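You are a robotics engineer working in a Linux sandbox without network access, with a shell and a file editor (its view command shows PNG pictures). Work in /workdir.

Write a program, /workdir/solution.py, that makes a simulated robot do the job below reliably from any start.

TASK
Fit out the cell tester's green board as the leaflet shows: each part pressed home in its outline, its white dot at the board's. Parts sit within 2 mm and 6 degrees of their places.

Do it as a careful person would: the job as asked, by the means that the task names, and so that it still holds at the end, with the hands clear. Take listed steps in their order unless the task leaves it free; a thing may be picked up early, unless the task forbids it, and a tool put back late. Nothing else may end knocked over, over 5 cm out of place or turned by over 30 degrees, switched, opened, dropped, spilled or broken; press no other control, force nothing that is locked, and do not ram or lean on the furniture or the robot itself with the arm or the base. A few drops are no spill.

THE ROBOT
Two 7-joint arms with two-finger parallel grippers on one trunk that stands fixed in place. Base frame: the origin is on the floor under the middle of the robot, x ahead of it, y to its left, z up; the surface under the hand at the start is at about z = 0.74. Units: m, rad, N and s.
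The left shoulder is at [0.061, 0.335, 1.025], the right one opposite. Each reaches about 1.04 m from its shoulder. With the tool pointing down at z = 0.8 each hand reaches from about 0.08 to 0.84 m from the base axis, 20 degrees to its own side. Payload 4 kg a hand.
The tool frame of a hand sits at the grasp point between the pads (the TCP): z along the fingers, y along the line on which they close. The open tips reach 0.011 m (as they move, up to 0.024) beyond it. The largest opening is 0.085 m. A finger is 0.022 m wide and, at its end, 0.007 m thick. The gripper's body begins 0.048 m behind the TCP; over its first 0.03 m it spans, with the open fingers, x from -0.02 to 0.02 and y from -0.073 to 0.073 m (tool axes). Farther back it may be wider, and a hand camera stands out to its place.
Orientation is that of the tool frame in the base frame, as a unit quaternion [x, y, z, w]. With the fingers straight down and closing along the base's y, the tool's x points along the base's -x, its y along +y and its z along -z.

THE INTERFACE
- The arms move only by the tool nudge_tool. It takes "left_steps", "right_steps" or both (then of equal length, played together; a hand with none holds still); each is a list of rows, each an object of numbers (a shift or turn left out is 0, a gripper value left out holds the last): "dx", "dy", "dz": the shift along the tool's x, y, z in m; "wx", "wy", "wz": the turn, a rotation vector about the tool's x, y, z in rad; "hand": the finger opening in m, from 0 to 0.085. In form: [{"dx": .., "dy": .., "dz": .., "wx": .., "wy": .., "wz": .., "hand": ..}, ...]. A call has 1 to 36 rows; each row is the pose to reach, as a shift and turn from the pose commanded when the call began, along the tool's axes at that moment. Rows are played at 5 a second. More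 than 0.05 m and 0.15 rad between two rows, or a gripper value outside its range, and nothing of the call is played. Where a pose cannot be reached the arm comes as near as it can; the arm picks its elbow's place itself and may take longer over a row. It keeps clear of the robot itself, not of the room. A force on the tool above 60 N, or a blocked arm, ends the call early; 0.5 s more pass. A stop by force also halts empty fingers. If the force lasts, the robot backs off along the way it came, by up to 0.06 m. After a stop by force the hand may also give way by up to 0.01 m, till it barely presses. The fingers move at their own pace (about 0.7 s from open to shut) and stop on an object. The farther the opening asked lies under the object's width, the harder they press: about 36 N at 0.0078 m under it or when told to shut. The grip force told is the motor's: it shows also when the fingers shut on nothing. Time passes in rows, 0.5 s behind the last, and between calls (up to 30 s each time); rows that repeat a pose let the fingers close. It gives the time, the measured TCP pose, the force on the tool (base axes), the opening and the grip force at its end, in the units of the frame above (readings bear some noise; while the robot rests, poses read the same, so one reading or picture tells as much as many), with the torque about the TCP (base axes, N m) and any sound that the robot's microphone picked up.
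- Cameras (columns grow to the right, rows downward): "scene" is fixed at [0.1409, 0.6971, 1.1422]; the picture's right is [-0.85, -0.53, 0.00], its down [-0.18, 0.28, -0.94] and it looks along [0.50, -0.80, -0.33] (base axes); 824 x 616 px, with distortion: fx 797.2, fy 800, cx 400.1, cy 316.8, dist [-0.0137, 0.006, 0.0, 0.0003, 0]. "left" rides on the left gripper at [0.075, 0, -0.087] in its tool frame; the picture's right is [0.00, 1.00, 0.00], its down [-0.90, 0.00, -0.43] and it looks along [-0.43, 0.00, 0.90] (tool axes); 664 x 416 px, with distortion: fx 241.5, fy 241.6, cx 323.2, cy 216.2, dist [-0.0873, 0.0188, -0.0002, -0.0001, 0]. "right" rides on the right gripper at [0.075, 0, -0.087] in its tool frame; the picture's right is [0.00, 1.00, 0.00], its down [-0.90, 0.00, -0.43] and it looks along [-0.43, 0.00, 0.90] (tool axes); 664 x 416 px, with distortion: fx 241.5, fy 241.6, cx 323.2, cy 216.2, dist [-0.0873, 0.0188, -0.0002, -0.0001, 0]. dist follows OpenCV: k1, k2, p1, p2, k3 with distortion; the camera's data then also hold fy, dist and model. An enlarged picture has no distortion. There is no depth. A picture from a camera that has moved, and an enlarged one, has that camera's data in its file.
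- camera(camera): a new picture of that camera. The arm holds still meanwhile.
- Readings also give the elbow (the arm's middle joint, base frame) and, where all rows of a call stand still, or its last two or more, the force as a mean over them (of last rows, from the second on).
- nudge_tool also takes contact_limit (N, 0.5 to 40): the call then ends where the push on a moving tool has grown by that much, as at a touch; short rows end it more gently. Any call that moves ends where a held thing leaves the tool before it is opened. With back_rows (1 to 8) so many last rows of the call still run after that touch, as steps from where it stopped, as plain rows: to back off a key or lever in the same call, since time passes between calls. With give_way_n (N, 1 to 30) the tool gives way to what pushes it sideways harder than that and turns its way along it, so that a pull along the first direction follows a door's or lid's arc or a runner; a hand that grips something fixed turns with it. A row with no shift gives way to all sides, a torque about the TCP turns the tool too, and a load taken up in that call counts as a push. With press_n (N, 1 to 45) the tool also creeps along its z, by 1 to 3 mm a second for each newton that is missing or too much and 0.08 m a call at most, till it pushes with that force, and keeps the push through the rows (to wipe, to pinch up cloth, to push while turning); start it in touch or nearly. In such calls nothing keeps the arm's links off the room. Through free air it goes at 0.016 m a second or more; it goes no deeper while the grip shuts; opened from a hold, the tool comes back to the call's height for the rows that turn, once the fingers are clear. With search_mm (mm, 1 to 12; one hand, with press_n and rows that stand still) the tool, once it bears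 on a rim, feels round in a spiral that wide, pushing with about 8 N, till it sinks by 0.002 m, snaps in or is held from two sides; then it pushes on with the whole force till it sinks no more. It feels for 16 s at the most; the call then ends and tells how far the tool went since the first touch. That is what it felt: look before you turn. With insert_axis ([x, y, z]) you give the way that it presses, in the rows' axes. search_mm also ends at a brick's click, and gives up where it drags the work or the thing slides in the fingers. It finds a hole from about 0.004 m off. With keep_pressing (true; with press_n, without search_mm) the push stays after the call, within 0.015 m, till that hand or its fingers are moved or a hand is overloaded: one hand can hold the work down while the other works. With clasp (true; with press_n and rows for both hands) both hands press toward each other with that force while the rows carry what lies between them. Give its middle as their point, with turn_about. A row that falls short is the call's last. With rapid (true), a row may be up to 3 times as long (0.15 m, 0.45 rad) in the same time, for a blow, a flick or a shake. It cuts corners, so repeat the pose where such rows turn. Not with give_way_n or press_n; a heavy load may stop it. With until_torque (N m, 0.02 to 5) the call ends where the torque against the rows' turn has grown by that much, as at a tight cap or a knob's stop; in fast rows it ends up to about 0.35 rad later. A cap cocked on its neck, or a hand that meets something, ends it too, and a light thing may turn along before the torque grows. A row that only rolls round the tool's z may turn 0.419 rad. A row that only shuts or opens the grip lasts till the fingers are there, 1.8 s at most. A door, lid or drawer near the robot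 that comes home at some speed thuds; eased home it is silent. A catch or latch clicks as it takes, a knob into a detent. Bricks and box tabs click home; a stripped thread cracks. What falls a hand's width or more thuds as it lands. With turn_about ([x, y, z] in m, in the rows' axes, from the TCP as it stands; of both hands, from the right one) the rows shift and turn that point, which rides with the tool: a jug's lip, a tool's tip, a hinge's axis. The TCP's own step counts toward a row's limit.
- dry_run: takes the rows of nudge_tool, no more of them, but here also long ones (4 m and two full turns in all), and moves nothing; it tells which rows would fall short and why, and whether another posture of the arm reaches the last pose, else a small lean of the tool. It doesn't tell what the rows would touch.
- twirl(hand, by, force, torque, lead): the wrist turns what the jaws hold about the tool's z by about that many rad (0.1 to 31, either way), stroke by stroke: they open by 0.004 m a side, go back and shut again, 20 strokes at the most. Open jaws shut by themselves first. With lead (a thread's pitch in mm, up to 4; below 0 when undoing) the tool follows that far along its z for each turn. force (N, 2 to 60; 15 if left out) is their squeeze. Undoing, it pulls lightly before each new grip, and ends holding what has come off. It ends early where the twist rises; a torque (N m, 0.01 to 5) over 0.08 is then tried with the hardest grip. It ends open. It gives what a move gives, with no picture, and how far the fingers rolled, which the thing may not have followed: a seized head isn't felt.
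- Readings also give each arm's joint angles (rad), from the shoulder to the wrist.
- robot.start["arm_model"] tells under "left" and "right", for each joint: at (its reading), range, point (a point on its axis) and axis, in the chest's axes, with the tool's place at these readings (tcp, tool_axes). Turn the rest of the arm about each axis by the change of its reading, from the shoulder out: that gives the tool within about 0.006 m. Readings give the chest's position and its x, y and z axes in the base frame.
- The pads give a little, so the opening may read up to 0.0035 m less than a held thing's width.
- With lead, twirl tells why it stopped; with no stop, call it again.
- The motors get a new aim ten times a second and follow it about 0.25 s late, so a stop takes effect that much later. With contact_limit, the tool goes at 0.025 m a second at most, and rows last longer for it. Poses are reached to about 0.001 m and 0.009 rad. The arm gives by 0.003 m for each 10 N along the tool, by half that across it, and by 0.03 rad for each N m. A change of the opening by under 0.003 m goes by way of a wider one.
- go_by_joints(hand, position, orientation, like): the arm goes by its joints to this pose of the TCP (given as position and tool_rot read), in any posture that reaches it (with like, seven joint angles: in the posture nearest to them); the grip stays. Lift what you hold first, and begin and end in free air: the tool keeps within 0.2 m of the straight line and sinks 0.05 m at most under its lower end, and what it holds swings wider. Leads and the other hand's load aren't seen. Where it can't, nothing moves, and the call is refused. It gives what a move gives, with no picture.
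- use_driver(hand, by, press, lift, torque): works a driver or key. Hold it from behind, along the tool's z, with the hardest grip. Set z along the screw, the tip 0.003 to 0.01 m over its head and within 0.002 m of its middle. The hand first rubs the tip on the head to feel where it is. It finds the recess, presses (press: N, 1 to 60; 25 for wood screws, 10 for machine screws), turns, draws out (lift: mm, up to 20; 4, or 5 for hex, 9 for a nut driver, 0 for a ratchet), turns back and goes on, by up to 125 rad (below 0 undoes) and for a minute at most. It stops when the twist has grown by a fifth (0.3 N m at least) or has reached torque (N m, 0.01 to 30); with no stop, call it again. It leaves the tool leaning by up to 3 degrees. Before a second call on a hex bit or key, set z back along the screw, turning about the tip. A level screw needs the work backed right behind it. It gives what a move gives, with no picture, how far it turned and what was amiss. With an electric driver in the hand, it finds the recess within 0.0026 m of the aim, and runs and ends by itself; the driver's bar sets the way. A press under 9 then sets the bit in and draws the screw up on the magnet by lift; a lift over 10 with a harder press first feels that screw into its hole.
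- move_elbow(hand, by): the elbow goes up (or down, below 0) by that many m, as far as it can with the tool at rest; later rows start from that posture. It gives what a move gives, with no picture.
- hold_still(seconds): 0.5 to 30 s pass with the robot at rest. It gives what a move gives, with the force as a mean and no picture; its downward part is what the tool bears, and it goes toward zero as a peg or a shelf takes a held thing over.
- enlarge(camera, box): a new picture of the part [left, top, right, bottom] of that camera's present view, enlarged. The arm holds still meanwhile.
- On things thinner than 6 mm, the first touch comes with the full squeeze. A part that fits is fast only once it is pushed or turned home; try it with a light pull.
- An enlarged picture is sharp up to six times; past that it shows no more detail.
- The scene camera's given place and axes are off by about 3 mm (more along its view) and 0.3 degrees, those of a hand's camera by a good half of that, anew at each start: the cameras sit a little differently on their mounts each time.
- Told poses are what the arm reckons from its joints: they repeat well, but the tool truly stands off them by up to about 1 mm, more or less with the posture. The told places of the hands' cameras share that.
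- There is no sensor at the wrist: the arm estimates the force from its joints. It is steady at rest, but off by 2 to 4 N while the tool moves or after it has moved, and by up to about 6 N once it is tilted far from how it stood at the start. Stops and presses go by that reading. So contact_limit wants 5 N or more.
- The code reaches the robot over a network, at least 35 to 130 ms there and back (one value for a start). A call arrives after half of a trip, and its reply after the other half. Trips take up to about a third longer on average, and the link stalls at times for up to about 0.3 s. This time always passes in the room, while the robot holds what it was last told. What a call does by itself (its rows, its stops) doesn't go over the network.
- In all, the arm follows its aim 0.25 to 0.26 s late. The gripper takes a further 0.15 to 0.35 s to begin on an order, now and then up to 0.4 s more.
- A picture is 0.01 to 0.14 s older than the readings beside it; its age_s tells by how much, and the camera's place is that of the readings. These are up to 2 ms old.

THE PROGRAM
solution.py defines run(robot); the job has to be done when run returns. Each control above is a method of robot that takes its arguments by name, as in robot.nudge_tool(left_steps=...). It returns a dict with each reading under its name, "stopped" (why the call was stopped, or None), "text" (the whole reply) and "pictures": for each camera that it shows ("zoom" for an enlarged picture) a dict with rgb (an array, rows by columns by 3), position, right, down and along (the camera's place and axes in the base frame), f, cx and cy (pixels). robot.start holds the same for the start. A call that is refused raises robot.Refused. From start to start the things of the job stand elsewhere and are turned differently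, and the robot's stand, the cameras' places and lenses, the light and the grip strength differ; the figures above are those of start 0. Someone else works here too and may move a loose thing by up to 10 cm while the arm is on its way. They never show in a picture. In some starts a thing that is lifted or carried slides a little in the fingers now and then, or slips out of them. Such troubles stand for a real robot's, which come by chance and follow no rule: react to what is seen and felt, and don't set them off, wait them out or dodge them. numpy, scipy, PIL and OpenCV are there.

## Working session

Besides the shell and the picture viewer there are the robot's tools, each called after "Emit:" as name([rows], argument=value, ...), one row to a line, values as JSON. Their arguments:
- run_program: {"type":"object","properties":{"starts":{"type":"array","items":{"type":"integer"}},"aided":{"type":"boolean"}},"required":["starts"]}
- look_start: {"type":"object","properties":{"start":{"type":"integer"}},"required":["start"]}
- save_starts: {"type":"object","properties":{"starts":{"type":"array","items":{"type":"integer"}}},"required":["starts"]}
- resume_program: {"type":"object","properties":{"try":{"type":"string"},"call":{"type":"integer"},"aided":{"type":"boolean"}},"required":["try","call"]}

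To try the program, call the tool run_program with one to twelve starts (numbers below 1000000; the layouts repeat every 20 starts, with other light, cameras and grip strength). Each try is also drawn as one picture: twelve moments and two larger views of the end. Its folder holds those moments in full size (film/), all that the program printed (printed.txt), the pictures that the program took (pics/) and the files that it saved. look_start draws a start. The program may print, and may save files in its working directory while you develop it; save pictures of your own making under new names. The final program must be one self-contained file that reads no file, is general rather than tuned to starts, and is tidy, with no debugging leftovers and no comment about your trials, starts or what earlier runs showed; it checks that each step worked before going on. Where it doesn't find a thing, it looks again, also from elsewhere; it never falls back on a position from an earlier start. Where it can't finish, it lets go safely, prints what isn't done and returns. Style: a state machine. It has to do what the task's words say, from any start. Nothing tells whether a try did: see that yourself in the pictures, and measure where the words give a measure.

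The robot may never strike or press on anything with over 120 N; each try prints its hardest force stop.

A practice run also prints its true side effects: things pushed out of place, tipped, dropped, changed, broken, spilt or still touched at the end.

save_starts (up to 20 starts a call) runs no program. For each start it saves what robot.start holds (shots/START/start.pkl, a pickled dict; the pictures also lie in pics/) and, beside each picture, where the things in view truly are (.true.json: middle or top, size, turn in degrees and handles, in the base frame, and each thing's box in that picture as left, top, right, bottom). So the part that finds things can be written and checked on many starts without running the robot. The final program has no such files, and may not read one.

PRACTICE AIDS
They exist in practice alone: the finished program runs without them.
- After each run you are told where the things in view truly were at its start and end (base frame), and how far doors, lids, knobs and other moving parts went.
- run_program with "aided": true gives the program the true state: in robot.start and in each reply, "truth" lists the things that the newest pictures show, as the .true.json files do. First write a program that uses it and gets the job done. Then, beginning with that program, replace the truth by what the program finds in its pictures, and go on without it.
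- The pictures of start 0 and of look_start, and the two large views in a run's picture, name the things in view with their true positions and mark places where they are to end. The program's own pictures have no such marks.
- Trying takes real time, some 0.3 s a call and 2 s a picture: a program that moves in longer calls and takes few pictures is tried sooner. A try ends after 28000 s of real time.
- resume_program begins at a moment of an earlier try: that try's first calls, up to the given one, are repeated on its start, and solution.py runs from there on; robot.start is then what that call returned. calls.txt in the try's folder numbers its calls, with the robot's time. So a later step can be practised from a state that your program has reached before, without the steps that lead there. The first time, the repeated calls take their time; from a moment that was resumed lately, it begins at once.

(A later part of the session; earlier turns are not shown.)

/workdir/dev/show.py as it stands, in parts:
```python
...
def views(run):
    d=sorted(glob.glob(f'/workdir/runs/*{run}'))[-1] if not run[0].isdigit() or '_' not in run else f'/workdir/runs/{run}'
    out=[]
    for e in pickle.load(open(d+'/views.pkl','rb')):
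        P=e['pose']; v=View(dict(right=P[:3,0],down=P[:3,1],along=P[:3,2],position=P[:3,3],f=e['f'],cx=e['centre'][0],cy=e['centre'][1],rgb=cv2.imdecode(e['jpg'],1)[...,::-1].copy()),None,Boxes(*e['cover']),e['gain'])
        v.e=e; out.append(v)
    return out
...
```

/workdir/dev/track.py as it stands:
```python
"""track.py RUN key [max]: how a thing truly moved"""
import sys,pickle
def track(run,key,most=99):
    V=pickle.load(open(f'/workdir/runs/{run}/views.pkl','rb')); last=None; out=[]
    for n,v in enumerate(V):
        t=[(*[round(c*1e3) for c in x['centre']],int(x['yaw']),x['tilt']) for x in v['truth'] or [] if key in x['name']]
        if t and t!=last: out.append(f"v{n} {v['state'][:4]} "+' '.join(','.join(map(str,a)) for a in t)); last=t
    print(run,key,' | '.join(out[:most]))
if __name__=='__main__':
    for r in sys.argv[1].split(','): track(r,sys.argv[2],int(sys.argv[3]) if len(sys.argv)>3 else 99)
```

```bash
cd /workdir; grep "sight fuse" runs/026_start119/log.txt | head -8; cd dev; python3 show.py 026_start119 192,206,274,186,209,275 -c 2; cat ../src/47_spot.py
```

```text
  95.6 #46     v15 sight fuse ev 79 e 0.23 c 0.93 at [834.8 -459.3 747.2] tilt 85 1.1s
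 156.0 #87     v25 sight fuse ev 104 e 0.36 c 0.96 at [837.8 -505.4 759.9] tilt 52 1.1s
 173.4 #98     v27 sight fuse ev 127 e 0.42 c 0.95 at [837.3 -505.9 753.8] tilt 87 0.8s
 187.9 #109     v30 sight fuse ev -4 e 0.91 c 0.11 at [597.9 278.8 746.6] tilt 88 0.8s
 194.8 #114     v31 sight fuse ev 117 e 0.40 c 0.92 at [844.5 -505.0 751.1] tilt 91 0.9s
1722.2 #1229     v186 sight fuse ev 91 e 0.32 c 0.96 at [828.4 -458.1 745.8] tilt 73 1.4s
1730.9 #1234     v187 sight fuse ev 122 e 0.36 c 0.99 at [842.7 -462.9 755.9] tilt 83 0.9s
1735.5 #1238     v188 sight fuse ev 107 e 0.38 c 0.96 at [844.1 -506.6 756.7] tilt 44 0.9s
# ---------------------------------------------------------------- spotting things from above

WORKSPACE = (0.2, 1.15), (-0.8, 0.8)
MOSAIC_CELL = 2 * MM


def disc_mean(image, radius):
    span = np.arange(-math.ceil(radius), math.ceil(radius) + 1)
    disc = (np.hypot(*np.meshgrid(span, span)) <= radius).astype(np.float32)
    return cv2.filter2D(image, -1, disc / disc.sum())


class Chart:
    """A picture redrawn as seen from straight above, in mm on a level."""

    HALF = 330

    def __init__(self, view, z):
        self.view, self.z = view, z
        self.corner = view.eye[:2] - self.HALF * MM
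        span = np.arange(2 * self.HALF)
        self.points = self.place(np.stack(np.meshgrid(span, span), 2))
        self.pixels = view.project(self.points)[0]
        hidden = view.cover.grown(3 * MM).hide(self.points[::6, ::6].reshape(-1, 3), view.eye)
        hidden = cv2.resize(hidden.reshape(self.HALF // 3, -1).astype(np.uint8), self.points.shape[:2]) > 0
        self.seen = view.inside(self.pixels, 1) & ~hidden

    def place(self, cells):
        flat = self.corner + np.asarray(cells) * MM
        return np.concatenate([flat, np.full_like(flat[..., :1], self.z)], -1)

    def paint(self, colour):
        return sample(self.view.likeness(colour), self.pixels) * self.seen

    def picture(self):
        return cv2.GaussianBlur(sample(self.view.rgb, self.pixels) * np.float32(self.view.gain), (0, 0), 0.8)

    def darkness(self):
        """How much darker than its surroundings each colourless place is."""
        value = self.picture.max(2)
        around = cv2.morphologyEx(cv2.erode(value, np.ones((3, 3))), cv2.MORPH_CLOSE, np.ones((51, 51))) + 1
        chroma = (value - self.picture.min(2)) / (value + 25)
        return ramp(-value / around, -0.66, 0.14) * ramp(-chroma, -0.25, 0.08) * self.seen

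    def rings(self, radius):
        """For each place, how much of a circle round it is an edge."""
        du, dv = (cv2.Sobel(np.log(self.picture + 15), -1, *order, scale=0.16) for order in ((1, 0), (0, 1)))
        total = np.zeros(self.seen.shape, np.float32)
        for angle in np.arange(12) * math.pi / 12:
            c, s = math.cos(angle), math.sin(angle)
            strength = np.maximum(np.linalg.norm(c * du + s * dv, axis=2) - np.linalg.norm(c * dv - s * du, axis=2), 0)
            clarity = cv2.dilate(strength ** 2 / (strength ** 2 + 0.04 ** 2), np.ones((3, 3))) * self.seen
            for sign in (-1, 1):
                total += np.roll(clarity, (round(sign * radius * s), round(sign * radius * c)), (0, 1)) / 24
        return total

    def beside(self, boxes):
        """For each place, 0 where one of some boxes is seen, and 1 elsewhere."""
        mask, eye = np.ones(self.seen.shape, np.float32), self.view.eye
        for rays in boxes.grown(2 * MM).corners() - eye:
            cells = (eye[:2] + rays[:, :2] * (self.z - eye[2]) / rays[:, 2:] - self.corner) / MM
            cv2.fillConvexPoly(mask, cv2.convexHull(np.round(cells).astype(np.int32)), 0)
        return mask

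    def spots(self, kind, known, least):
        """Places where a part of this kind may lie, apart from some known things, each with its promise."""
        found = (self.darkness if kind.colour == "black" else self.paint(kind.colour)) * self.beside(known)
        radius = kind.radius / MM
        core, near, far = (disc_mean(found, factor * radius) for factor in (0.7, 1.25, 1.7))
        promise = core - 1.3 * (1.7 ** 2 * far - 1.25 ** 2 * near) / (1.7 ** 2 - 1.25 ** 2)
        promise = cv2.GaussianBlur(promise, (0, 0), 0.2 * radius)
        if kind.name == "knob":
            colourless = disc_mean(found * (1 - self.darkness), 8)
            promise = np.maximum(promise * colourless, cv2.GaussianBlur(self.rings(10), (0, 0), 0.7) * colourless - 0.2)
        whole = disc_mean(self.seen.astype(np.float32), radius) > 0.7
        peaks = (promise == cv2.dilate(promise, np.ones((2 * int(radius) + 1,) * 2))) & (promise > least) & whole
        return [(promise[v, u], self.place((u, v))) for v, u in zip(*np.nonzero(peaks))]


def mosaic(views, colour, z):
    """How much each place on a level of the workspace looks like a colour, and whether it was seen."""
    x, y = (np.arange(low, high, MOSAIC_CELL) for low, high in WORKSPACE)
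    points = np.stack([*np.meshgrid(x, y), np.full((len(y), len(x)), z)], 2)
    total, count = np.zeros((2, len(y), len(x)), np.float32)
    for view in views:
        pixels = view.project(points)[0]
        seen = view.inside(pixels)
        total += sample(view.likeness(colour), pixels) * seen
        count += seen
    return total / np.maximum(count, 1), count > 0


def placements(image, z, patches, yaws, count=1, apart=0.15):
    """The poses on a level at which a pattern of weighted rectangles (x, y, width, depth in mm) fits a mosaic best."""
    signs = np.array([(-1, -1), (1, -1), (1, 1), (-1, 1)]) / 2
    outlines = [(rectangle[:2] + signs * rectangle[2:]) * MM / MOSAIC_CELL for rectangle, _ in patches]
    half = math.ceil(np.linalg.norm(outlines, axis=2).max())
    best, best_yaw = np.full(image.shape, -np.inf), np.zeros(image.shape)
    for yaw in yaws:
        pattern = np.zeros((2 * half + 1,) * 2, np.float32)
        for outline, (_, weight) in zip(outlines, patches):
            cv2.fillConvexPoly(pattern, np.round(outline @ turn(yaw * EZ)[:2, :2].T + half).astype(np.int32), weight)
        score = cv2.filter2D(image, -1, pattern / pattern[pattern > 0].sum(), borderType=cv2.BORDER_CONSTANT)
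        best_yaw[score > best] = yaw
        best = np.maximum(best, score)
    found = []
    for _ in range(count):
        v, u = np.unravel_index(best.argmax(), best.shape)
        place = WORKSPACE[0][0] + u * MOSAIC_CELL, WORKSPACE[1][0] + v * MOSAIC_CELL, z
        found.append((best[v, u], frame(turn(best_yaw[v, u] * EZ), place)))
        cv2.circle(best, (int(u), int(v)), round(apart / MOSAIC_CELL), -1e9, -1)
    return found


def edge_share(shape, pose, views, others=None):
    """The share of a model's visible edges that the pictures show."""
    _, lengths, marks = (np.concatenate(column) for column in zip(*(agreement(shape, pose, view, others) for view in views)))
    return lengths @ marks / max(lengths.sum(), 10)


def rough_board(views, z):
    green, _ = mosaic(views, "board", z)
    score, pose = placements(green, z, [((0, 0, 250, 180), -1), ((0, 0, 220, 150), 1)], np.arange(-180, 0, 5) * DEG)[0]
    return pose if score > 0.3 else None


def find_trays(views, level):
    """The trays that the pictures show, each as its model and pose."""
    pink, _ = mosaic(views, "pink", level + TRAY_HEIGHT + 5 * MM)
    holders = [((x, y, 26, 12), 1) for x, y in TRAY_SPOTS]
    trays = []
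    for score, pose in placements(pink, level + TRAY_HEIGHT, holders, np.arange(0, 360, 4) * DEG, 2):
        hold = stiffness((0.01, 0.01, 1e-6), (1e-5, 1e-5, 0.1))
        near = sorted(views, key=lambda view: np.linalg.norm(view.project(pose[:3, 3])[0] - np.array(view.rgb.shape[1::-1]) / 2))[:3]
        starts = [shifted(pose, step) for step in 3 * MM * np.array([EX, -EX, EY, -EY])]
        fits = [(tray, fit(tray, start, near, (6, 4, 2.5, 1.5, 1), hold)) for tray in TRAYS for start in starts]
        share, k = max((edge_share(tray, fitted, near), k) for k, (tray, fitted) in enumerate(fits))
        if share > 0.25:
            trays.append(fits[k])
    return trays


def find_leaflet(views, board, level):
    """The room that the leaflet's stand takes up: a slanted slab on the paper's lower edge behind the board."""
    grey, seen = mosaic(views, "grey", level + 3 * MM)
    behind = np.arange(*WORKSPACE[0], MOSAIC_CELL) > board[0, 3] + 0.09
    margin = [((-8, 0, 12, 420), -1), ((6, 0, 12, 420), 1)]
    score, foot = placements(((grey - 0.5) * seen * behind).astype(np.float32), level, margin, np.arange(-40, 41, 2) * DEG)[0]
    if score < 0.25:
        foot = frame(None, (board[0, 3] + 0.15, board[1, 3], level))
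    return Boxes.between(((-3, -225, -30), (120, 225, 305))).at(foot @ frame(turn(EY * 23 * DEG)))
```

View /workdir/v/s.png

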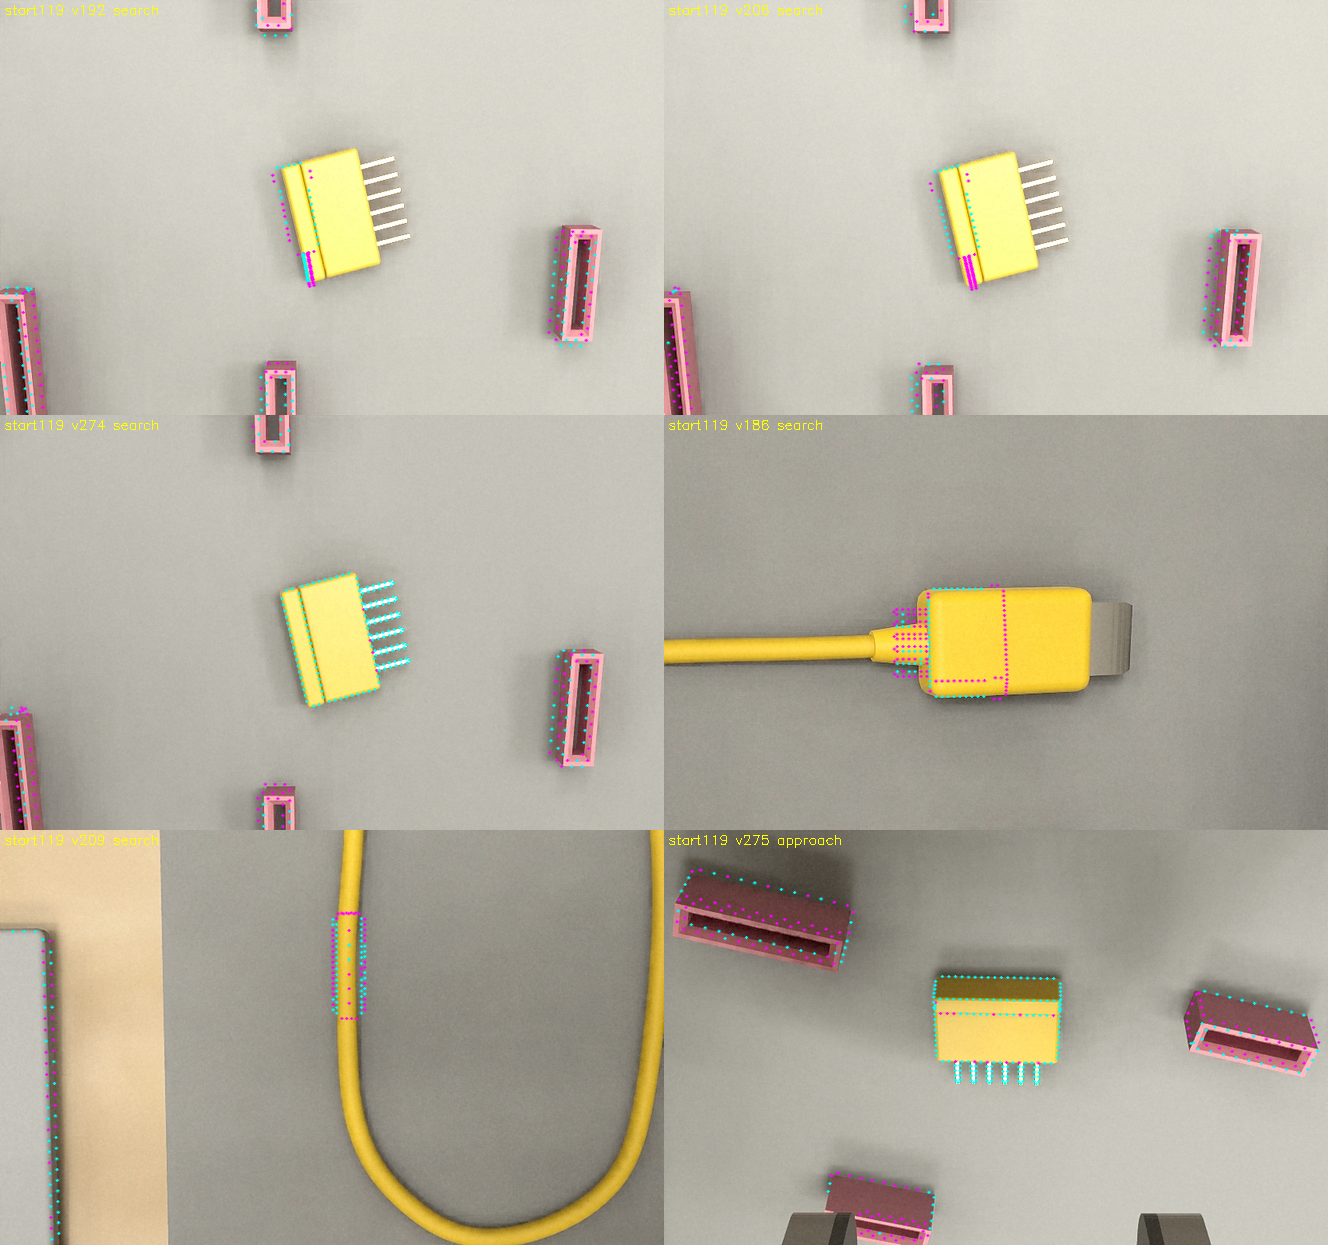

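```bash
cd /workdir; sed -n 1,92p src/40_view.py; cd dev; python3 - <<'E'
from show import *
V=views('026_start119')
for n,(u,v) in ((192,(335,215)),(274,(335,225)),(275,(335,200)),(186,(370,225)),(30,(335,215))):
    im=V[n].rgb; print(n,im[v-5:v+5,u-5:u+5].mean((0,1)),im[50:60,100:110].mean((0,1)),V[n].gain)
E
```

```text
# ---------------------------------------------------------------- pictures and pose fitting

# Hue and its tolerance in degrees, and the least saturation, once the colour cast is taken out.
PAINTS = {"red": (3, 7, 0.42), "orange": (21, 7.5, 0.5), "yellow": (47, 9, 0.62), "green": (108, 28, 0.27),
          "board": (135, 30, 0.22), "blue": (218, 16, 0.28), "purple": (266, 18, 0.2), "pink": (351, 8, 0.25)}


def ramp(values, middle, half_width):
    return np.clip(0.5 + (values - middle) / (2 * half_width), 0, 1)


def colour_gain(views):
    """The gain for each colour channel that makes the greys of these pictures neutral."""
    colours = np.concatenate([cv2.blur(view.rgb, (4, 4))[::4, ::4].reshape(-1, 3) for view in views]).astype(float)
    colours = colours[(colours.min(1) > 40) & (colours.max(1) < 245)]
    casts, cast = np.log(colours / colours[:, 1:2]), np.array([0.04, 0, -0.04])
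    for radius in (0.18, 0.12, 0.08, 0.06):
        grey = np.linalg.norm(casts - cast, axis=1) < radius
        cast = np.median(casts[grey], 0) if grey.any() else cast
    return np.exp(-cast)


class View:
    """A picture without distortion, where it was taken from, and the boxes that may hide things in it."""

    def __init__(self, picture, pose=None, cover=None, gain=1.0):
        u, _, v = np.linalg.svd(np.stack([picture["right"], picture["down"], picture["along"]], 1))
        self.pose = frame(u @ v, picture["position"]) if pose is None else pose
        self.f, self.centre = picture["f"], np.array([picture["cx"], picture["cy"]])
        self.rgb = np.asarray(picture["rgb"], np.uint8)
        self.cover = Boxes() if cover is None else cover
        self.gain = gain

    @property
    def eye(self):
        return self.pose[:3, 3]

    def project(self, points):
        local = apply(inverse(self.pose), points)
        depth = np.maximum(local[..., 2], 1e-4)
        return self.centre + self.f * local[..., :2] / depth[..., None], depth

    def rays(self, pixels):
        flat = (np.asarray(pixels, float) - self.centre) / self.f
        return np.concatenate([flat, np.ones_like(flat[..., :1])], -1) @ self.pose[:3, :3].T

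    def on_level(self, pixels, z):
        rays = self.rays(pixels)
        return self.eye + rays * (z - self.eye[2]) / np.minimum(rays[..., 2:], -1e-3)

    def inside(self, pixels, margin=3):
        return ((pixels > margin) & (pixels < np.array(self.rgb.shape[1::-1]) - 1 - margin)).all(-1)

    @functools.lru_cache(14)
    def slopes(self, blur):
        """Colour slopes along columns and rows, and the brightness that they are measured against."""
        smooth = cv2.GaussianBlur(self.rgb.astype(np.float32), (0, 0), blur)
        scale = math.hypot(blur, 1.0) / 8
        return (cv2.Sobel(smooth, -1, 1, 0, scale=scale), cv2.Sobel(smooth, -1, 0, 1, scale=scale),
                cv2.GaussianBlur(smooth.max(2), (0, 0), 2 + blur) + 25)

    @functools.lru_cache(14)
    def likeness(self, colour):
        """For each pixel, how much it looks like a colour (0 to 1)."""
        smooth = cv2.GaussianBlur(self.rgb.astype(np.float32), (0, 0), 0.8)
        if colour == "orange":
            smooth[..., 0] *= 1 + 0.15 * ramp(smooth[..., 0], 246, 5)
        hue, saturation, value = cv2.split(cv2.cvtColor(smooth * np.float32(self.gain), cv2.COLOR_RGB2HSV))
        if colour in PAINTS:
            middle, tolerance, least = PAINTS[colour]
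            found = ramp(-abs((hue - middle + 180) % 360 - 180), -tolerance, 3)
            found = found * ramp(saturation, least, 0.07) * ramp(value, 22, 8)
        elif colour == "black":
            found = ramp(-value / np.percentile(value[::4, ::4], 70), -0.52, 0.15) * ramp(-saturation * value, -30, 10)
        elif colour == "white":
            found = ramp(value / np.percentile(value[::4, ::4], 50), 0.75, 0.2) * ramp(-saturation, -0.33, 0.1)
        elif colour in ("grey", "metal"):
            found = ramp(-saturation, -0.36, 0.1)
        else:
            found = ramp(-abs(hue - 40), -22, 6) * ramp(saturation * value, 14, 6)
        return found.astype(np.float32)


def sample(image, pixels):
    grid = np.asarray(pixels, np.float32)
    flat = grid.ndim == 2
    found = cv2.remap(image, grid[:, None] if flat else grid, None, cv2.INTER_LINEAR, borderMode=cv2.BORDER_REPLICATE)
    return found[:, 0] if flat else found


def match_edges(shape, pose, view, reach, others=None):
    """Looks across each visible edge of the model for an edge in the picture.
192 [253.98 254.21 122.59] [198.48 195.47 182.96] [0.98 1.   1.08]
274 [254.33 235.7  103.76] [171.97 169.83 157.88] [0.98 1.   1.08]
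275 [253.14 206.2   78.05] [39.72 34.69 27.15] [0.98 1.   1.08]
186 [253.35 203.36  35.34] [141.45 135.94 124.33] [0.98 1.   1.07]
30 [253.86 239.61 107.94] [173.42 171.33 158.92] [0.98 1.   1.08]
```

```bash
cd /workdir; sed -n 113,175p src/45_search.py; grep "sight fuse" runs/026_start106/log.txt | head -4; cd dev; python3 show.py 026_start106 134,135 -n
```

```text
def levelled(rotation):
    """The nearest orientation that has one of its axes upright."""
    k = abs(rotation[2]).argmax()
    return turn(swing(rotation[:, k] * np.sign(rotation[2, k]), EZ)) @ rotation


def leaning(kind, pose):
    """Tells whether a part with flat faces lies on none of them."""
    return not kind.round and abs(pose[2, :3]).max() < math.cos(0.12)


def refine(kind, pose, view, reaches, tilt=0.15, others=None):
    """Fits a pose that is known only roughly, but for its distance from the camera."""
    middle = apply(pose, kind.middle)
    sight = axes_along(middle - view.eye)
    hold = stiffness((0.01, 0.01, 0.02 * tilt), (tilt, tilt, 0.2), sight)
    return fit(kind.shape, pose, [view], reaches, hold, others=others, about=middle)


def variants(kind, pose, view):
    """Poses that may be mistaken for this one: turned over, or tilted a little to the camera."""
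    body = kind.shape.solid.poses[0, :3, 3]
    middle = apply(pose, body)
    *across, sight = axes_along(middle - view.eye, pose[:3, 0]).T
    facing = -sight * np.sign(-sight @ pose[:3, 2])
    spins = [*(math.pi * pose[:3, :3].T), *(sign * 0.14 * axis for axis in across for sign in (-1, 1)),
             2 * swing(pose[:3, 2], facing), turn_vector(levelled(pose[:3, :3]) @ pose[:3, :3].T)]
    if kind.name == "relay":
        spins += [math.pi / 2 * pose[:3, 2], -math.pi / 2 * pose[:3, 2]]
    return [turned(pose, spin, middle) for spin in spins]


def recognise(kind, view, point, others=None):
    """Poses in which a loose part near a point may lie, the best first, each with its judgement."""
    def ranked(poses, *stages):
        found = []
        for pose in poses:
            for reaches, tilt in stages:
                pose = refine(kind, pose, view, reaches, tilt, others)
            evidence, edges, colour = judge(kind, pose, view, others)
            unusual = int(pose[2, 2] < -0.5) + int(abs(pose[2, :3]).max() < math.cos(0.1))
            found.append(Sighting(pose, evidence - 0.3 * kind.radius / MM * unusual, edges, colour))
        return sorted(found, key=lambda sighting: -sighting.evidence)

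    rough = ((max(1.8, 0.1 * kind.radius / MM), 1.4), 0.02), ((1.2, 0.8), 0.15)
    near, fine = ((1.0, 0.8), 0.02), ((0.8, 0.5, 0.4), 0.15)
    found = ranked([sighting.pose for sighting in ranked(gallery(kind).guesses(view, point, 5), *rough)[:4]], fine)
    for _ in range(3):
        best = found[0]
        if best.edges < 0.3:
            break
        poses = variants(kind, best.pose, view)
        found += ranked(poses, near, fine) + ranked(poses if best.edges < 0.7 else [], *rough, fine)
        found.sort(key=lambda sighting: -sighting.evidence)
        if found[0].evidence < best.evidence + 0.05 * abs(best.evidence):
            break
    return found


def likeliest(kind, poses, view, others=None):
    return max((Sighting(pose, *judge(kind, pose, view, others)) for pose in poses), key=lambda sighting: sighting.evidence)


  88.7 #46     v15 sight fuse ev 94 e 0.24 c 1.00 at [840.8 -506.9 754.6] tilt 52 1.2s
 153.3 #90     v24 sight fuse ev 99 e 0.33 c 0.96 at [839.6 -556.0 758.3] tilt 52 1.5s
 183.9 #111     v28 sight fuse ev 132 e 0.45 c 0.95 at [842.9 -550.5 754.3] tilt 92 1.2s
 189.7 #116     v29 sight fuse ev 228 e 0.85 c 0.97 at [678.9 231.3 747.3] tilt 88 1.2s
```

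View /workdir/v/s.png

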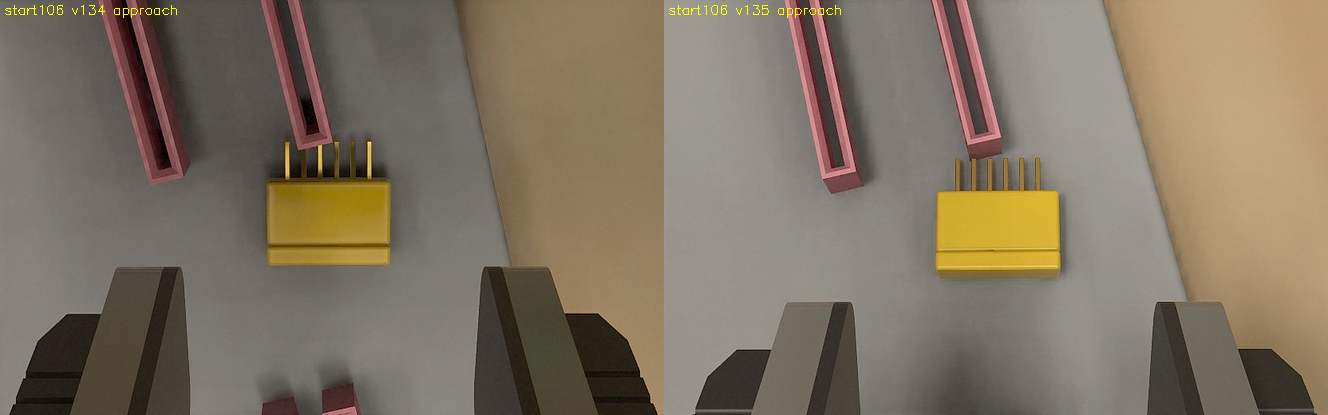

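```bash
cd /workdir; for r in 104 110 119; do echo == $r; grep -v "settle\|tray" runs/026_start$r/log.txt | grep -B7 -A7 "not gripped" | cut -c1-125; done | grep -v "RECOVER\|^--" | head -70; cd dev; python3 track.py 026_start119 display; python3 track.py 026_start119 relay | cut -c1-1500
```

```text
== 104
1088.8 #815 APPROACH buzzer12
1088.8 #815     plan l Seating 0.6 y15@[-5 -1 0] 2.2s
1098.6 #819     v109 sight buzzer ev 143 e 0.75 c 0.99 at [769.8 444.0 747.8] tilt 0 2.0s
1098.6 #819     now True [769.5 443.5 748.5] tilt 0 0.98
1098.6 #819 PICK buzzer12
1105.9 #823     nudge l {'contact_limit': 9.0} pos [769.3 443.4 771.3] F [1.1 -0.5 0.3] w 28.1  
1109.2 #826     nudge l {'contact_limit': 9.0} pos [768.7 442.3 770.5] F [0.7 -0.1 -0.3] w 28.1  
1114.7 #830 !!! Trouble the buzzer was not gripped
1119.1 #834 APPROACH buzzer12
1119.1 #834     plan l Seating 1.1 x15@[-0 5 0] 2.3s
1133.5 #840     v110 sight buzzer ev -107 e 0.01 c 0.08 at [765.2 446.2 751.0] tilt 86 0.7s
1133.5 #840     now False [769.5 443.5 748.5] tilt 0 0.98
1133.5 #840 SEARCH buzzer12
1144.0 #848     v112 sight buzzer ev 128 e 0.81 c 0.99 at [814.0 353.2 746.2] tilt 91 0.8s
== 110
1123.1 #895     plan l Seating 0.1 y0@[0 0 -1] 2.2s
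1137.3 #902     v117 sight buzzer ev 138 e 0.88 c 0.84 at [689.1 289.9 748.5] tilt 0 2.1s
1137.3 #902     now True [689.3 290.0 748.9] tilt 0 0.98
1137.3 #902 PICK buzzer12
1146.2 #908     nudge l {'contact_limit': 9.0} pos [688.6 289.5 771.4] F [0.0 1.2 0.0] w 28.1  
1148.3 #910     nudge l {'contact_limit': 9.0} pos [688.5 289.7 770.4] F [-0.6 0.7 0.1] w 28.1  
1150.2 #912     nudge l {'contact_limit': 9.0} pos [689.7 290.3 770.3] F [-1.3 1.1 0.0] w 28.1  
1156.1 #917 !!! Trouble the buzzer was not gripped
1161.3 #922 APPROACH buzzer12
1161.3 #922     plan l Seating 0.3 r0@[0 0 -1] 2.3s
1167.3 #926     v118 sight buzzer ev -107 e 0.02 c 0.08 at [694.6 290.4 751.4] tilt 80 0.6s
1167.3 #926     now False [689.3 290.0 748.9] tilt 0 0.98
1167.3 #926 SEARCH buzzer12
1176.1 #935     v120 sight buzzer ev 105 e 0.77 c 0.95 at [666.1 194.4 743.3] tilt 88 1.1s
1436.1 #1111     plan r Carry 13.0 r88@[0 3 3] 1.3s
1440.8 #1114     v141 board [-0.1 0.0 -0.0][0.0 0.0 0.0] 0.89
1440.8 #1115     v142 sight fuse ev 256 e 0.95 c 0.99 at [544.3 5.9 764.9] tilt 88 0.8s
1440.8 #1115     now True [544.3 5.8 765.1] tilt 87 0.94
1440.8 #1115 PICK fuse13
1446.8 #1119     nudge r {'contact_limit': 9.0} pos [544.3 6.1 786.8] F [-0.7 0.1 0.8] w 32.7  
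1450.8 #1122     nudge r {'contact_limit': 6.0} pos [544.1 6.5 785.2] F [-2.6 -1.2 5.1] w 33.3  
1455.8 #1125 !!! Trouble the fuse was not gripped
1459.5 #1129 APPROACH fuse13
1459.5 #1129     plan l Carry 15.6 r87@[1 3 3] 1.3s
1472.3 #1136     v143 board [-0.3 0.3 -0.0][0.3 -0.0 0.1] 0.85
1472.3 #1137     v144 sight fuse ev 202 e 0.96 c 1.00 at [537.9 6.6 765.2] tilt 87 0.9s
1472.3 #1137     now True [537.9 6.6 765.2] tilt 87 0.96
1472.3 #1137     plan r Handover 11.5 x90@[0 1 -7] > x0@[0 0 7] 0.9s
== 119
 987.9 #719     v112 seen relay 0.8 tilt 0
 987.9 #719 APPROACH relay8
 987.9 #719     plan r Seating 0.1 y0@[0 0 9] 0.6s
1002.4 #726     v114 sight relay ev 233 e 0.90 c 0.93 at [482.6 -78.6 751.1] tilt 0 0.8s
1002.4 #726     now True [482.6 -78.7 751.3] tilt 0 0.93
1002.4 #726 PICK relay8
1008.4 #730     nudge r {'contact_limit': 9.0} pos [482.8 -79.0 779.9] F [1.0 0.6 0.2] w 29.6  
1014.8 #735 !!! Trouble the relay was not gripped
1019.0 #739 APPROACH relay8
1019.0 #739     plan r Seating 0.2 y0@[0 0 9] 0.6s
1027.8 #744     v115 sight relay ev -158 e 0.09 c 0.15 at [489.5 -82.4 755.0] tilt 67 0.6s
1027.8 #744     now False [482.6 -78.7 751.3] tilt 0 0.93
1027.8 #744 SEARCH relay8
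1037.2 #753     v117 sight relay ev 165 e 0.90 c 0.85 at [529.2 -47.5 747.6] tilt 2 0.6s
026_start119 display v0 surv 664,-279,752,98,2 | v49 insp 664,-279,804,98,2 | v50 appr 516,1,746,-150,0 | v51 insp 517,1,798,-150,1 | v52 sear 626,-74,768,-98,0 | v69 insp 626,-74,820,-98,1 | v70 alig 643,-87,781,-91,3 | v72 veri 644,-86,770,-90,3
026_start119 relay v0 surv 685,280,757,152,0 483,-78,751,113,0 | v107 insp 685,280,809,152,0 483,-78,751,113,0 | v108 alig 694,-80,786,-90,2 483,-78,751,113,0 | v109 alig 694,-80,787,-90,2 483,-78,751,113,0 | v110 alig 695,-80,784,-89,2 483,-78,751,113,0 | v112 veri 694,-80,775,-88,2 483,-78,751,113,0 | v115 appr 694,-80,775,-88,2 529,-47,751,111,0 | v119 insp 694,-80,775,-88,2 529,-46,802,111,1 | v120 sear 694,-80,775,-88,2 594,-77,771,-10,90 | v125 insp 694,-80,775,-88,2 594,-77,823,-162,90 | v126 hand 694,-80,775,-88,2 535,-1,810,90,44 | v129 alig 694,-80,775,-88,2 695,-113,789,-90,2 | v131 alig 694,-80,775,-88,2 694,-114,785,-90,2 | v133 veri 694,-80,775,-88,2 694,-114,775,-90,2 | v141 alig 694,-80,775,-88,2 694,-114,775,-90,1 | v143 veri 695,-80,775,-88,2 694,-114,775,-90,1 | v280 alig 695,-80,775,-88,3 694,-114,775,-90,1
```

```bash
cd /workdir; ls; wc -l src/*; cat dev/build.sh; cat dev/ed.py; ls runs | tail -8
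```

```text
dev
pics
runs
shots
solution.py
src
start0
v
    13 src/00_head.py
   150 src/10_geometry.py
   147 src/20_shape.py
   159 src/30_kit.py
   181 src/40_view.py
   229 src/45_search.py
   155 src/47_spot.py
   300 src/50_arm.py
   161 src/60_world.py
   388 src/70_plan.py
   140 src/75_pilot.py
   285 src/80_scout.py
   424 src/90_job.py
  2732 total
#!/bin/bash
# build.sh [final | python statements appended after the harness]
cd /workdir
if [ "$1" = final ]; then cat src/*.py > solution.py; else { cat src/*.py dev/harness.py; echo "$1"; } > solution.py; fi
python3 -c "import ast;ast.parse(open('/workdir/solution.py').read())" && wc -l solution.py
def sub(f,a,b,n=1):
    import glob
    f=glob.glob(f'/workdir/src/{f}*')[0] if '/' not in f else f
    s=open(f).read(); assert s.count(a)>=1,(f,a); assert n!=1 or s.count(a)==1,('many',f,a); open(f,'w').write(s.replace(a,b))
def between(f,a,b,new):
    import glob
    f=glob.glob(f'/workdir/src/{f}*')[0] if '/' not in f else f
    s=open(f).read(); i=s.index(a); j=s.index(b,i) if b else len(s); open(f,'w').write(s[:i]+new+s[j:])
024_start17
025_start17
026_start104
026_start106
026_start110
026_start111
026_start114
026_start119
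```

```bash
cd /workdir; cat src/80_scout*
```

```text
# ---------------------------------------------------------------- looking round

GOOD_EDGES, FAIR_EDGES = 0.68, 0.45
Lead = collections.namedtuple("Lead", "point sight tried")


def credible(sighting):
    """Tells whether a part is seen where it is expected. Its edges alone may do, as a lamp's glare hides colours."""
    return sighting.edges > GOOD_EDGES or sighting.edges > FAIR_EDGES and sighting.evidence > 0


def from_above(tried=()):
    """A price for lines of sight: steep ones are cheap, unless they have been tried."""
    def wish(sights):
        return 4 * (1 + sights[:, 2]) + sum(3 * ramp(sights @ sight, 0.9, 0.08) for sight in tried)
    return wish


def facing(normal):
    """A price for lines of sight: those are cheap that slant down on an upright face, from either side."""
    return lambda sights: 30 * (sights[:, 2] + 0.83) ** 2 + 3 * (sights @ np.cross(normal, EZ)) ** 2


def along(direction):
    """A price for lines of sight that stray from a direction."""
    return lambda sights: 40 * (1 - sights @ unit(direction))


class Scout:
    """Finds the things on the bench, and keeps the world's model up to date."""

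    def __init__(self, link, world, pilot):
        self.link, self.world, self.pilot = link, world, pilot
        self.tiles = {arm: [] for arm in link.arms}

    def station(self, arm, x, y):
        """Takes two wide pictures of the bench from over a place."""
        level = self.world.level
        self.pilot.travel(arm, arm.within_reach(frame(tool_axes(arm.side * math.pi / 2), (x, y, level + 0.21)), 0.03), 0.06)
        if not arm.calibrated:
            arm.calibrate()
        views = [arm.look(np.array([x + ahead, y - arm.side * 0.025, level]), 0.15) for ahead in (-0.09, 0.13)]
        self.tiles[arm] += views
        arm.gain = colour_gain(self.tiles[arm])
        for view in self.tiles[arm]:
            view.gain = arm.gain
        return views

    def fit_board(self, views):
        """Looks for the green board in some pictures; tells whether it was found."""
        rough = rough_board(views, self.world.board[2, 3])
        starts = [] if rough is None else [rough, rough @ HALF_TURN]
        hold = stiffness(0.01, (1e-5, 1e-5, 0.1))
        fits = [fit(BOARD, start @ frame(None, step), views, (6, 4, 2.5, 1.5, 1, 0.6), hold, others=self.world.part_boxes())
                for start in starts for step in 4 * MM * np.array([EX, -EX, EY, -EY])]
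        shares = [edge_share(BOARD, pose, views, self.world.part_boxes()) for pose in fits]
        if max(shares, default=0) < 0.35:
            return False
        self.world.move_board(fits[np.argmax(shares)])
        return True

    def follow_board(self, arm, views):
        """The board's pose as an arm has it just now, from close pictures, or None if they do not show it."""
        others = self.world.part_boxes() + arm.body.at(arm.pose)[len(arm.shape):]
        hold, prior = stiffness(0.003, 0.01), self.world.board
        middle = views[-1].on_level(np.array(views[-1].rgb.shape[1::-1]) / 2, prior[2, 3])
        for steps in ([(0, 0)], itertools.product((-5, 0, 5), repeat=2)):
            starts = [shifted(prior, np.array([*step, 0]) * MM) for step in steps]
            fits = [fit(BOARD, start, views, (3, 2, 1.4, 1, 0.6, 0.4), hold, prior, others, middle) for start in starts]
            share, k = max((edge_share(BOARD, pose, views, others), k) for k, pose in enumerate(fits))
            if share > FAIR_EDGES:
                self.world.move_board(frame(levelled(fits[k][:3, :3]), (*fits[k][:2, 3], prior[2, 3])))
                return fits[k]
        return None

    def board_seen(self, arm, views):
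        """The board's pose in close pictures. If they do not show it, it is looked for from afar."""
        board = self.follow_board(arm, views)
        if board is None:
            self.fit_board([self.look_at(self.world.board[:3, 3], 0.2, from_above(), 0.33)])
            raise Trouble("the board is not where it was")
        return board

    def visit_board(self, point, distance, *radii):
        """Takes close pictures of a place on the board. Gives the arm, the pictures and the board's pose in them."""
        arm, pose = self.pilot.vantage(point, distance, facing(self.world.board[:3, 1]))
        self.pilot.travel(arm, pose)
        views = [arm.look(point, radius) for radius in radii]
        return arm, views, self.board_seen(arm, views)

    def survey(self, shift=0.0):
        """Takes pictures of the whole bench, and finds the board, the trays and the leaflet in them."""
        x, y = self.world.board[:2, 3]
        views = [view for arm in self.link.arms for aside in (0.03, 0.21, 0.39)
                 for view in self.station(arm, x - 0.03 - shift, y + arm.side * (aside + shift))]
        found = self.fit_board(views)
        self.world.trays = find_trays(views, self.world.level)
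        self.world.leaflet = find_leaflet(views, self.world.board, self.world.level)
        return views if found else []

    def spots(self, chart, kind, on_board):
        """The places in a chart where a part of this kind may lie, each with its promise and a line of sight."""
        world = self.world
        known, least = world.lookalikes(kind), 0.08 if on_board else 0.25
        if kind.name == "card":
            known, least = known + world.sockets(), 0.015
        return [(promise, point, unit(point - chart.view.eye) - 0.3 * EZ) for promise, point in chart.spots(kind, known, least)
                if world.over_board(point) == (chart.z > world.board[2, 3])]

    def leads(self, views, kinds, on_board):
        """For each kind, the places in some pictures where such a part may lie, the most promising first."""
        world = self.world
        spots, leads = ({kind: [] for kind in kinds} for _ in range(2))
        for view, z in itertools.product(views, (world.level + 0.012, world.board[2, 3] + 0.009)[:1 + on_board]):
            chart = Chart(view, z)
            for kind in kinds:
                spots[kind] += self.spots(chart, kind, on_board)
        for kind, found in leads.items():
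            if kind.name == "card" and len(views) > 2:
                spots[kind] += [(0.0, apply(holder, kind.middle), 0.5 * EX - EZ) for holder in world.holders(kind)]
            for _, point, sight in sorted(spots[kind], key=lambda spot: -spot[0]):
                if world.leaflet.distances(point).min() > 0.014 and all(np.linalg.norm(point - lead.point) > 0.018 for lead in found):
                    found.append(Lead(point, sight, []))
        return leads

    def explained(self, kind, point):
        """Tells whether something that is known already, and may be taken for a part of this kind, lies at a place."""
        known = self.world.lookalikes(kind)
        if kind.colour in ("black", "grey"):
            known = self.world.part_boxes() + BOARD.solid[:-2].at(self.world.board).grown(-2 * MM)
        return known.distances(point).min(initial=1.0) < 0.004

    def find_parts(self, views, kinds, on_board=False):
        """Examines the likely places in some pictures till no part of these kinds is missing."""
        leads = self.leads(views, [kind for kind in kinds if self.world.missing(kind) > 0], on_board)
        for _ in range(9):
            due = []
            for kind, queue in leads.items():
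                queue[:] = [lead for lead in queue if not self.explained(kind, lead.point)]
                due += [(kind, queue.pop(0)) for _ in queue[:max(self.world.missing(kind), 0)]]
            for kind, lead in sorted(due, key=lambda entry: entry[1].point[1]):
                if not self.explained(kind, lead.point) and self.examine(kind, lead):
                    leads[kind].insert(len(lead.tried) - 1, lead)

    def look_at(self, point, radius, wish, distance=0.22):
        arm, pose = self.pilot.vantage(point, distance, wish)
        self.pilot.travel(arm, pose)
        return arm.look(point, radius)

    def refit_trays(self, view, point):
        """Notes where the trays stand whose rims a close picture shows near a point."""
        world = self.world
        others, hold = world.part_boxes() + BOARD.solid.at(world.board), stiffness((0.003, 0.003, 1e-6), (1e-5, 1e-5, 0.005))
        for k, (tray, prior) in enumerate(world.trays):
            if abs((abs(apply(inverse(prior), point)[:2]) - tray.solid.halves[0, :2]).max()) < 0.03:
                fits = [fit(tray, prior @ frame(None, np.array([*step, 0]) * MM), [view], (3, 2, 1.4, 1, 0.6), hold, prior, others, point)
                        for step in itertools.product((0, -6, 6), repeat=2)]
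                share, j = max((edge_share(tray, pose, [view], others) - 10 * gap(pose, prior)[0], j) for j, pose in enumerate(fits))
                if share > FAIR_EDGES:
                    world.trays[k] = tray, fits[j]

    def surroundings(self, point, part=None):
        return (self.world.part_boxes(part) + self.world.sockets()).near(point, 0.08)

    def sighting(self, kind, view, point, part=None):
        """The likeliest pose of a part near a point in a picture."""
        self.refit_trays(view, point)
        others, known, found = self.surroundings(point, part), self.world.lookalikes(kind, part), []
        for holder in self.world.holders(kind):
            if kind.name == "card" and np.linalg.norm(holder[:2, 3] - point[:2]) < 0.02:
                found += standing_card(view, holder, others)
        if max((sighting.edges for sighting in found), default=0) < FAIR_EDGES:
            aim = view.on_level(view.project(point)[0], max(self.world.floor(point) + 0.009, self.world.level + 0.012))
            spots = [spot for _, spot in Chart(view, aim[2]).spots(kind, known, 0.15) if np.linalg.norm(spot - aim) < 0.02]
            found += recognise(kind, view, min(spots, key=lambda spot: np.linalg.norm(spot - aim), default=aim), others)
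        fresh = [sighting for sighting in found if not self.seen_twice(kind, sighting.pose, view, part)]
        return max(fresh, key=lambda sighting: sighting.evidence, default=Sighting(found[0].pose, -math.inf, 0.0, 0.0))

    def seen_twice(self, kind, pose, view, part):
        """Tells whether a pose shows in a picture where another known part of that kind does."""
        sight = unit(apply(pose, kind.middle) - view.eye)
        twins = [other for other in self.world.parts if other.kind is kind and other is not part]
        return any(np.linalg.norm(np.cross(other.middle - view.eye, sight)) < 0.5 * kind.radius for other in twins)

    def resting_pose(self, kind, sighting, view, part=None):
        """The pose of a sighted part, set down on what is under it, and level unless it leans on something."""
        pose = self.world.rested(kind, sighting.pose, view.eye)
        if self.world.unsupported(kind, pose, part):
            flat = turned(pose, turn_vector(levelled(pose[:3, :3]) @ pose[:3, :3].T), apply(pose, kind.middle))
            flat = refine(kind, flat, view, (1.4, 1, 0.6, 0.4), 0.002)
            if judge(kind, flat, view)[1] > sighting.edges - 0.15:
                return self.world.rested(kind, flat, view.eye)
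        return pose

    def examine(self, kind, lead):
        """Looks closely at a place, along a line of sight not yet tried, and notes a part that lies there.

        Tells whether the place is worth another look.
        """
        point, sight, tried = lead
        wish = along(sight) if kind.name == "card" and not tried else from_above(tried)
        try:
            view = self.look_at(point, kind.radius + 0.022, wish)
        except Unreachable:
            return False
        tried.append(unit(point - view.eye))
        best = self.sighting(kind, view, point)
        if best.evidence > 0 and best.edges > (GOOD_EDGES - 0.05 * len(tried) if best.colour > 0.4 else 0.85):
            self.world.note(Part(kind, self.resting_pose(kind, best, view), best.edges))
            return False
        return len(tried) < 3 and best.edges > 0.25 and best.colour > 0.4

    def confirm(self, arm, part):
        """Looks at a part from where the arm is and notes its pose; tells whether it is still there."""
        if self.world.over_board(part.middle):
            self.follow_board(arm, [arm.look(part.middle, 0.06)])
        kind, others = part.kind, self.surroundings(part.middle, part)
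        view = arm.look(part.middle, kind.radius + 0.018)
        best = self.sighting(kind, view, part.middle, part)
        again = likeliest(kind, [refine(kind, part.pose, view, (2.5, 1.5, 1, 0.6, 0.4), others=others)], view, others)
        if again.evidence > 0.95 * best.evidence or part.clarity > best.edges and again.edges > best.edges - 0.08:
            best, part.clarity = again, max(part.clarity, again.edges)
        else:
            part.clarity = best.edges
        if not credible(best):
            return False
        pose = self.resting_pose(kind, best, view, part)
        alike = kind.twin(pose, part.pose, kind.likeness(pose))
        shift, angle = gap(alike, part.pose)
        part.sure = kind.likeness(pose) == kind.symmetry or part.sure and shift < 0.005 and angle < 0.2
        part.pose = right_way_round(kind, alike, view)
        return True

    def find_dot(self, part):
        """Looks from low down at the top of a part that lies on its side, to see at which end its dot is."""
        kind = part.kind
        view = self.look_at(part.middle, kind.radius + 0.006, along(-part.pose[:3, 2] - 0.8 * EZ), 0.17)
        if dot_evidence(kind, refine(kind, part.pose, view, (3, 2, 1.2, 0.8), 0.03), view) < 0:
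            part.pose = part.pose @ HALF_TURN
        part.sure = True

    def find_pins(self, arm):
        """Shows a round part's underside to the other hand's camera, to see how it is turned in the hand."""
        kind = arm.load.kind
        self.pilot.travel(arm, self.pilot.showing(arm))
        pose = arm.pose @ arm.held
        viewer, place = self.pilot.vantage(apply(pose, -3 * MM * EZ), 0.17, along(pose[:3, 2]), arm)
        self.pilot.travel(viewer, place, alone=False)
        seen = pin_bearing(kind, pose, viewer.look(pose[:3, 3], kind.radius + 0.005))
        viewer.go(back(viewer.aim, 0.03))
        if seen is None:
            raise Trouble(f"the pins of the {kind.name} are not seen")
        spin = inverse(pose) @ kind.twin(pose, seen, 0)
        arm.held, arm.taken, arm.load.sure = arm.held @ spin, arm.taken @ spin, True

    def search(self, kind, point, on_board=False):
        """Looks for a missing part round a place, and failing that over the whole bench."""
        self.find_parts([self.look_at(point, 0.14, from_above(), 0.3)], [kind], on_board)
        if on_board and self.world.missing(kind) > 0:
            aside = -math.copysign(0.7, point[1]) * EY
            self.find_parts([self.look_at(point, 0.14, along(slant - EZ), 0.3) for slant in (0.7 * EX, aside)], [kind], on_board)
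        for shift in (0.0, 0.06):
            if self.world.missing(kind) > 0:
                self.find_parts(self.survey(shift), [kind], on_board or shift > 0)

    def in_slot(self, slot, view, board):
        """How a slot's part stands in a picture: its pose in the frame of its seat, or None if it is not seen there."""
        kind, others = slot.kind, self.world.part_boxes(slot.part)
        seat = board @ inverse(self.world.board) @ slot.part.pose
        sockets = BOARD.solid[:-2].at(board).near(seat[:3, 3], 0.03)

        def tried(play, heights, tilts):
            hold = stiffness((0.1 * MM, 0.1 * MM, 0.003), (play, play, 0.01))
            starts = [seat @ frame(turn(tilt), height * MM * EZ) for height in heights for tilt in tilts]
            fits = [fit(kind.shape, start, [view], (1.4, 1, 0.6, 0.4), hold, others=others) for start in starts]
            return likeliest(kind, fits, view, others + sockets)

        best, askew = tried(0.01, (-1, 1, 3, 5, 7), [np.zeros(3)]), tried(0.05, (1, 3), leans(10)[::2])
        if askew.edges > best.edges + 0.05 and askew.evidence > best.evidence:
            best = askew
        stand = inverse(seat) @ best.pose
        there = credible(best) and math.hypot(*stand[:2, 3]) < 0.003 and kind.angle(best.pose, seat) < 0.35
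        return stand if there else None
```

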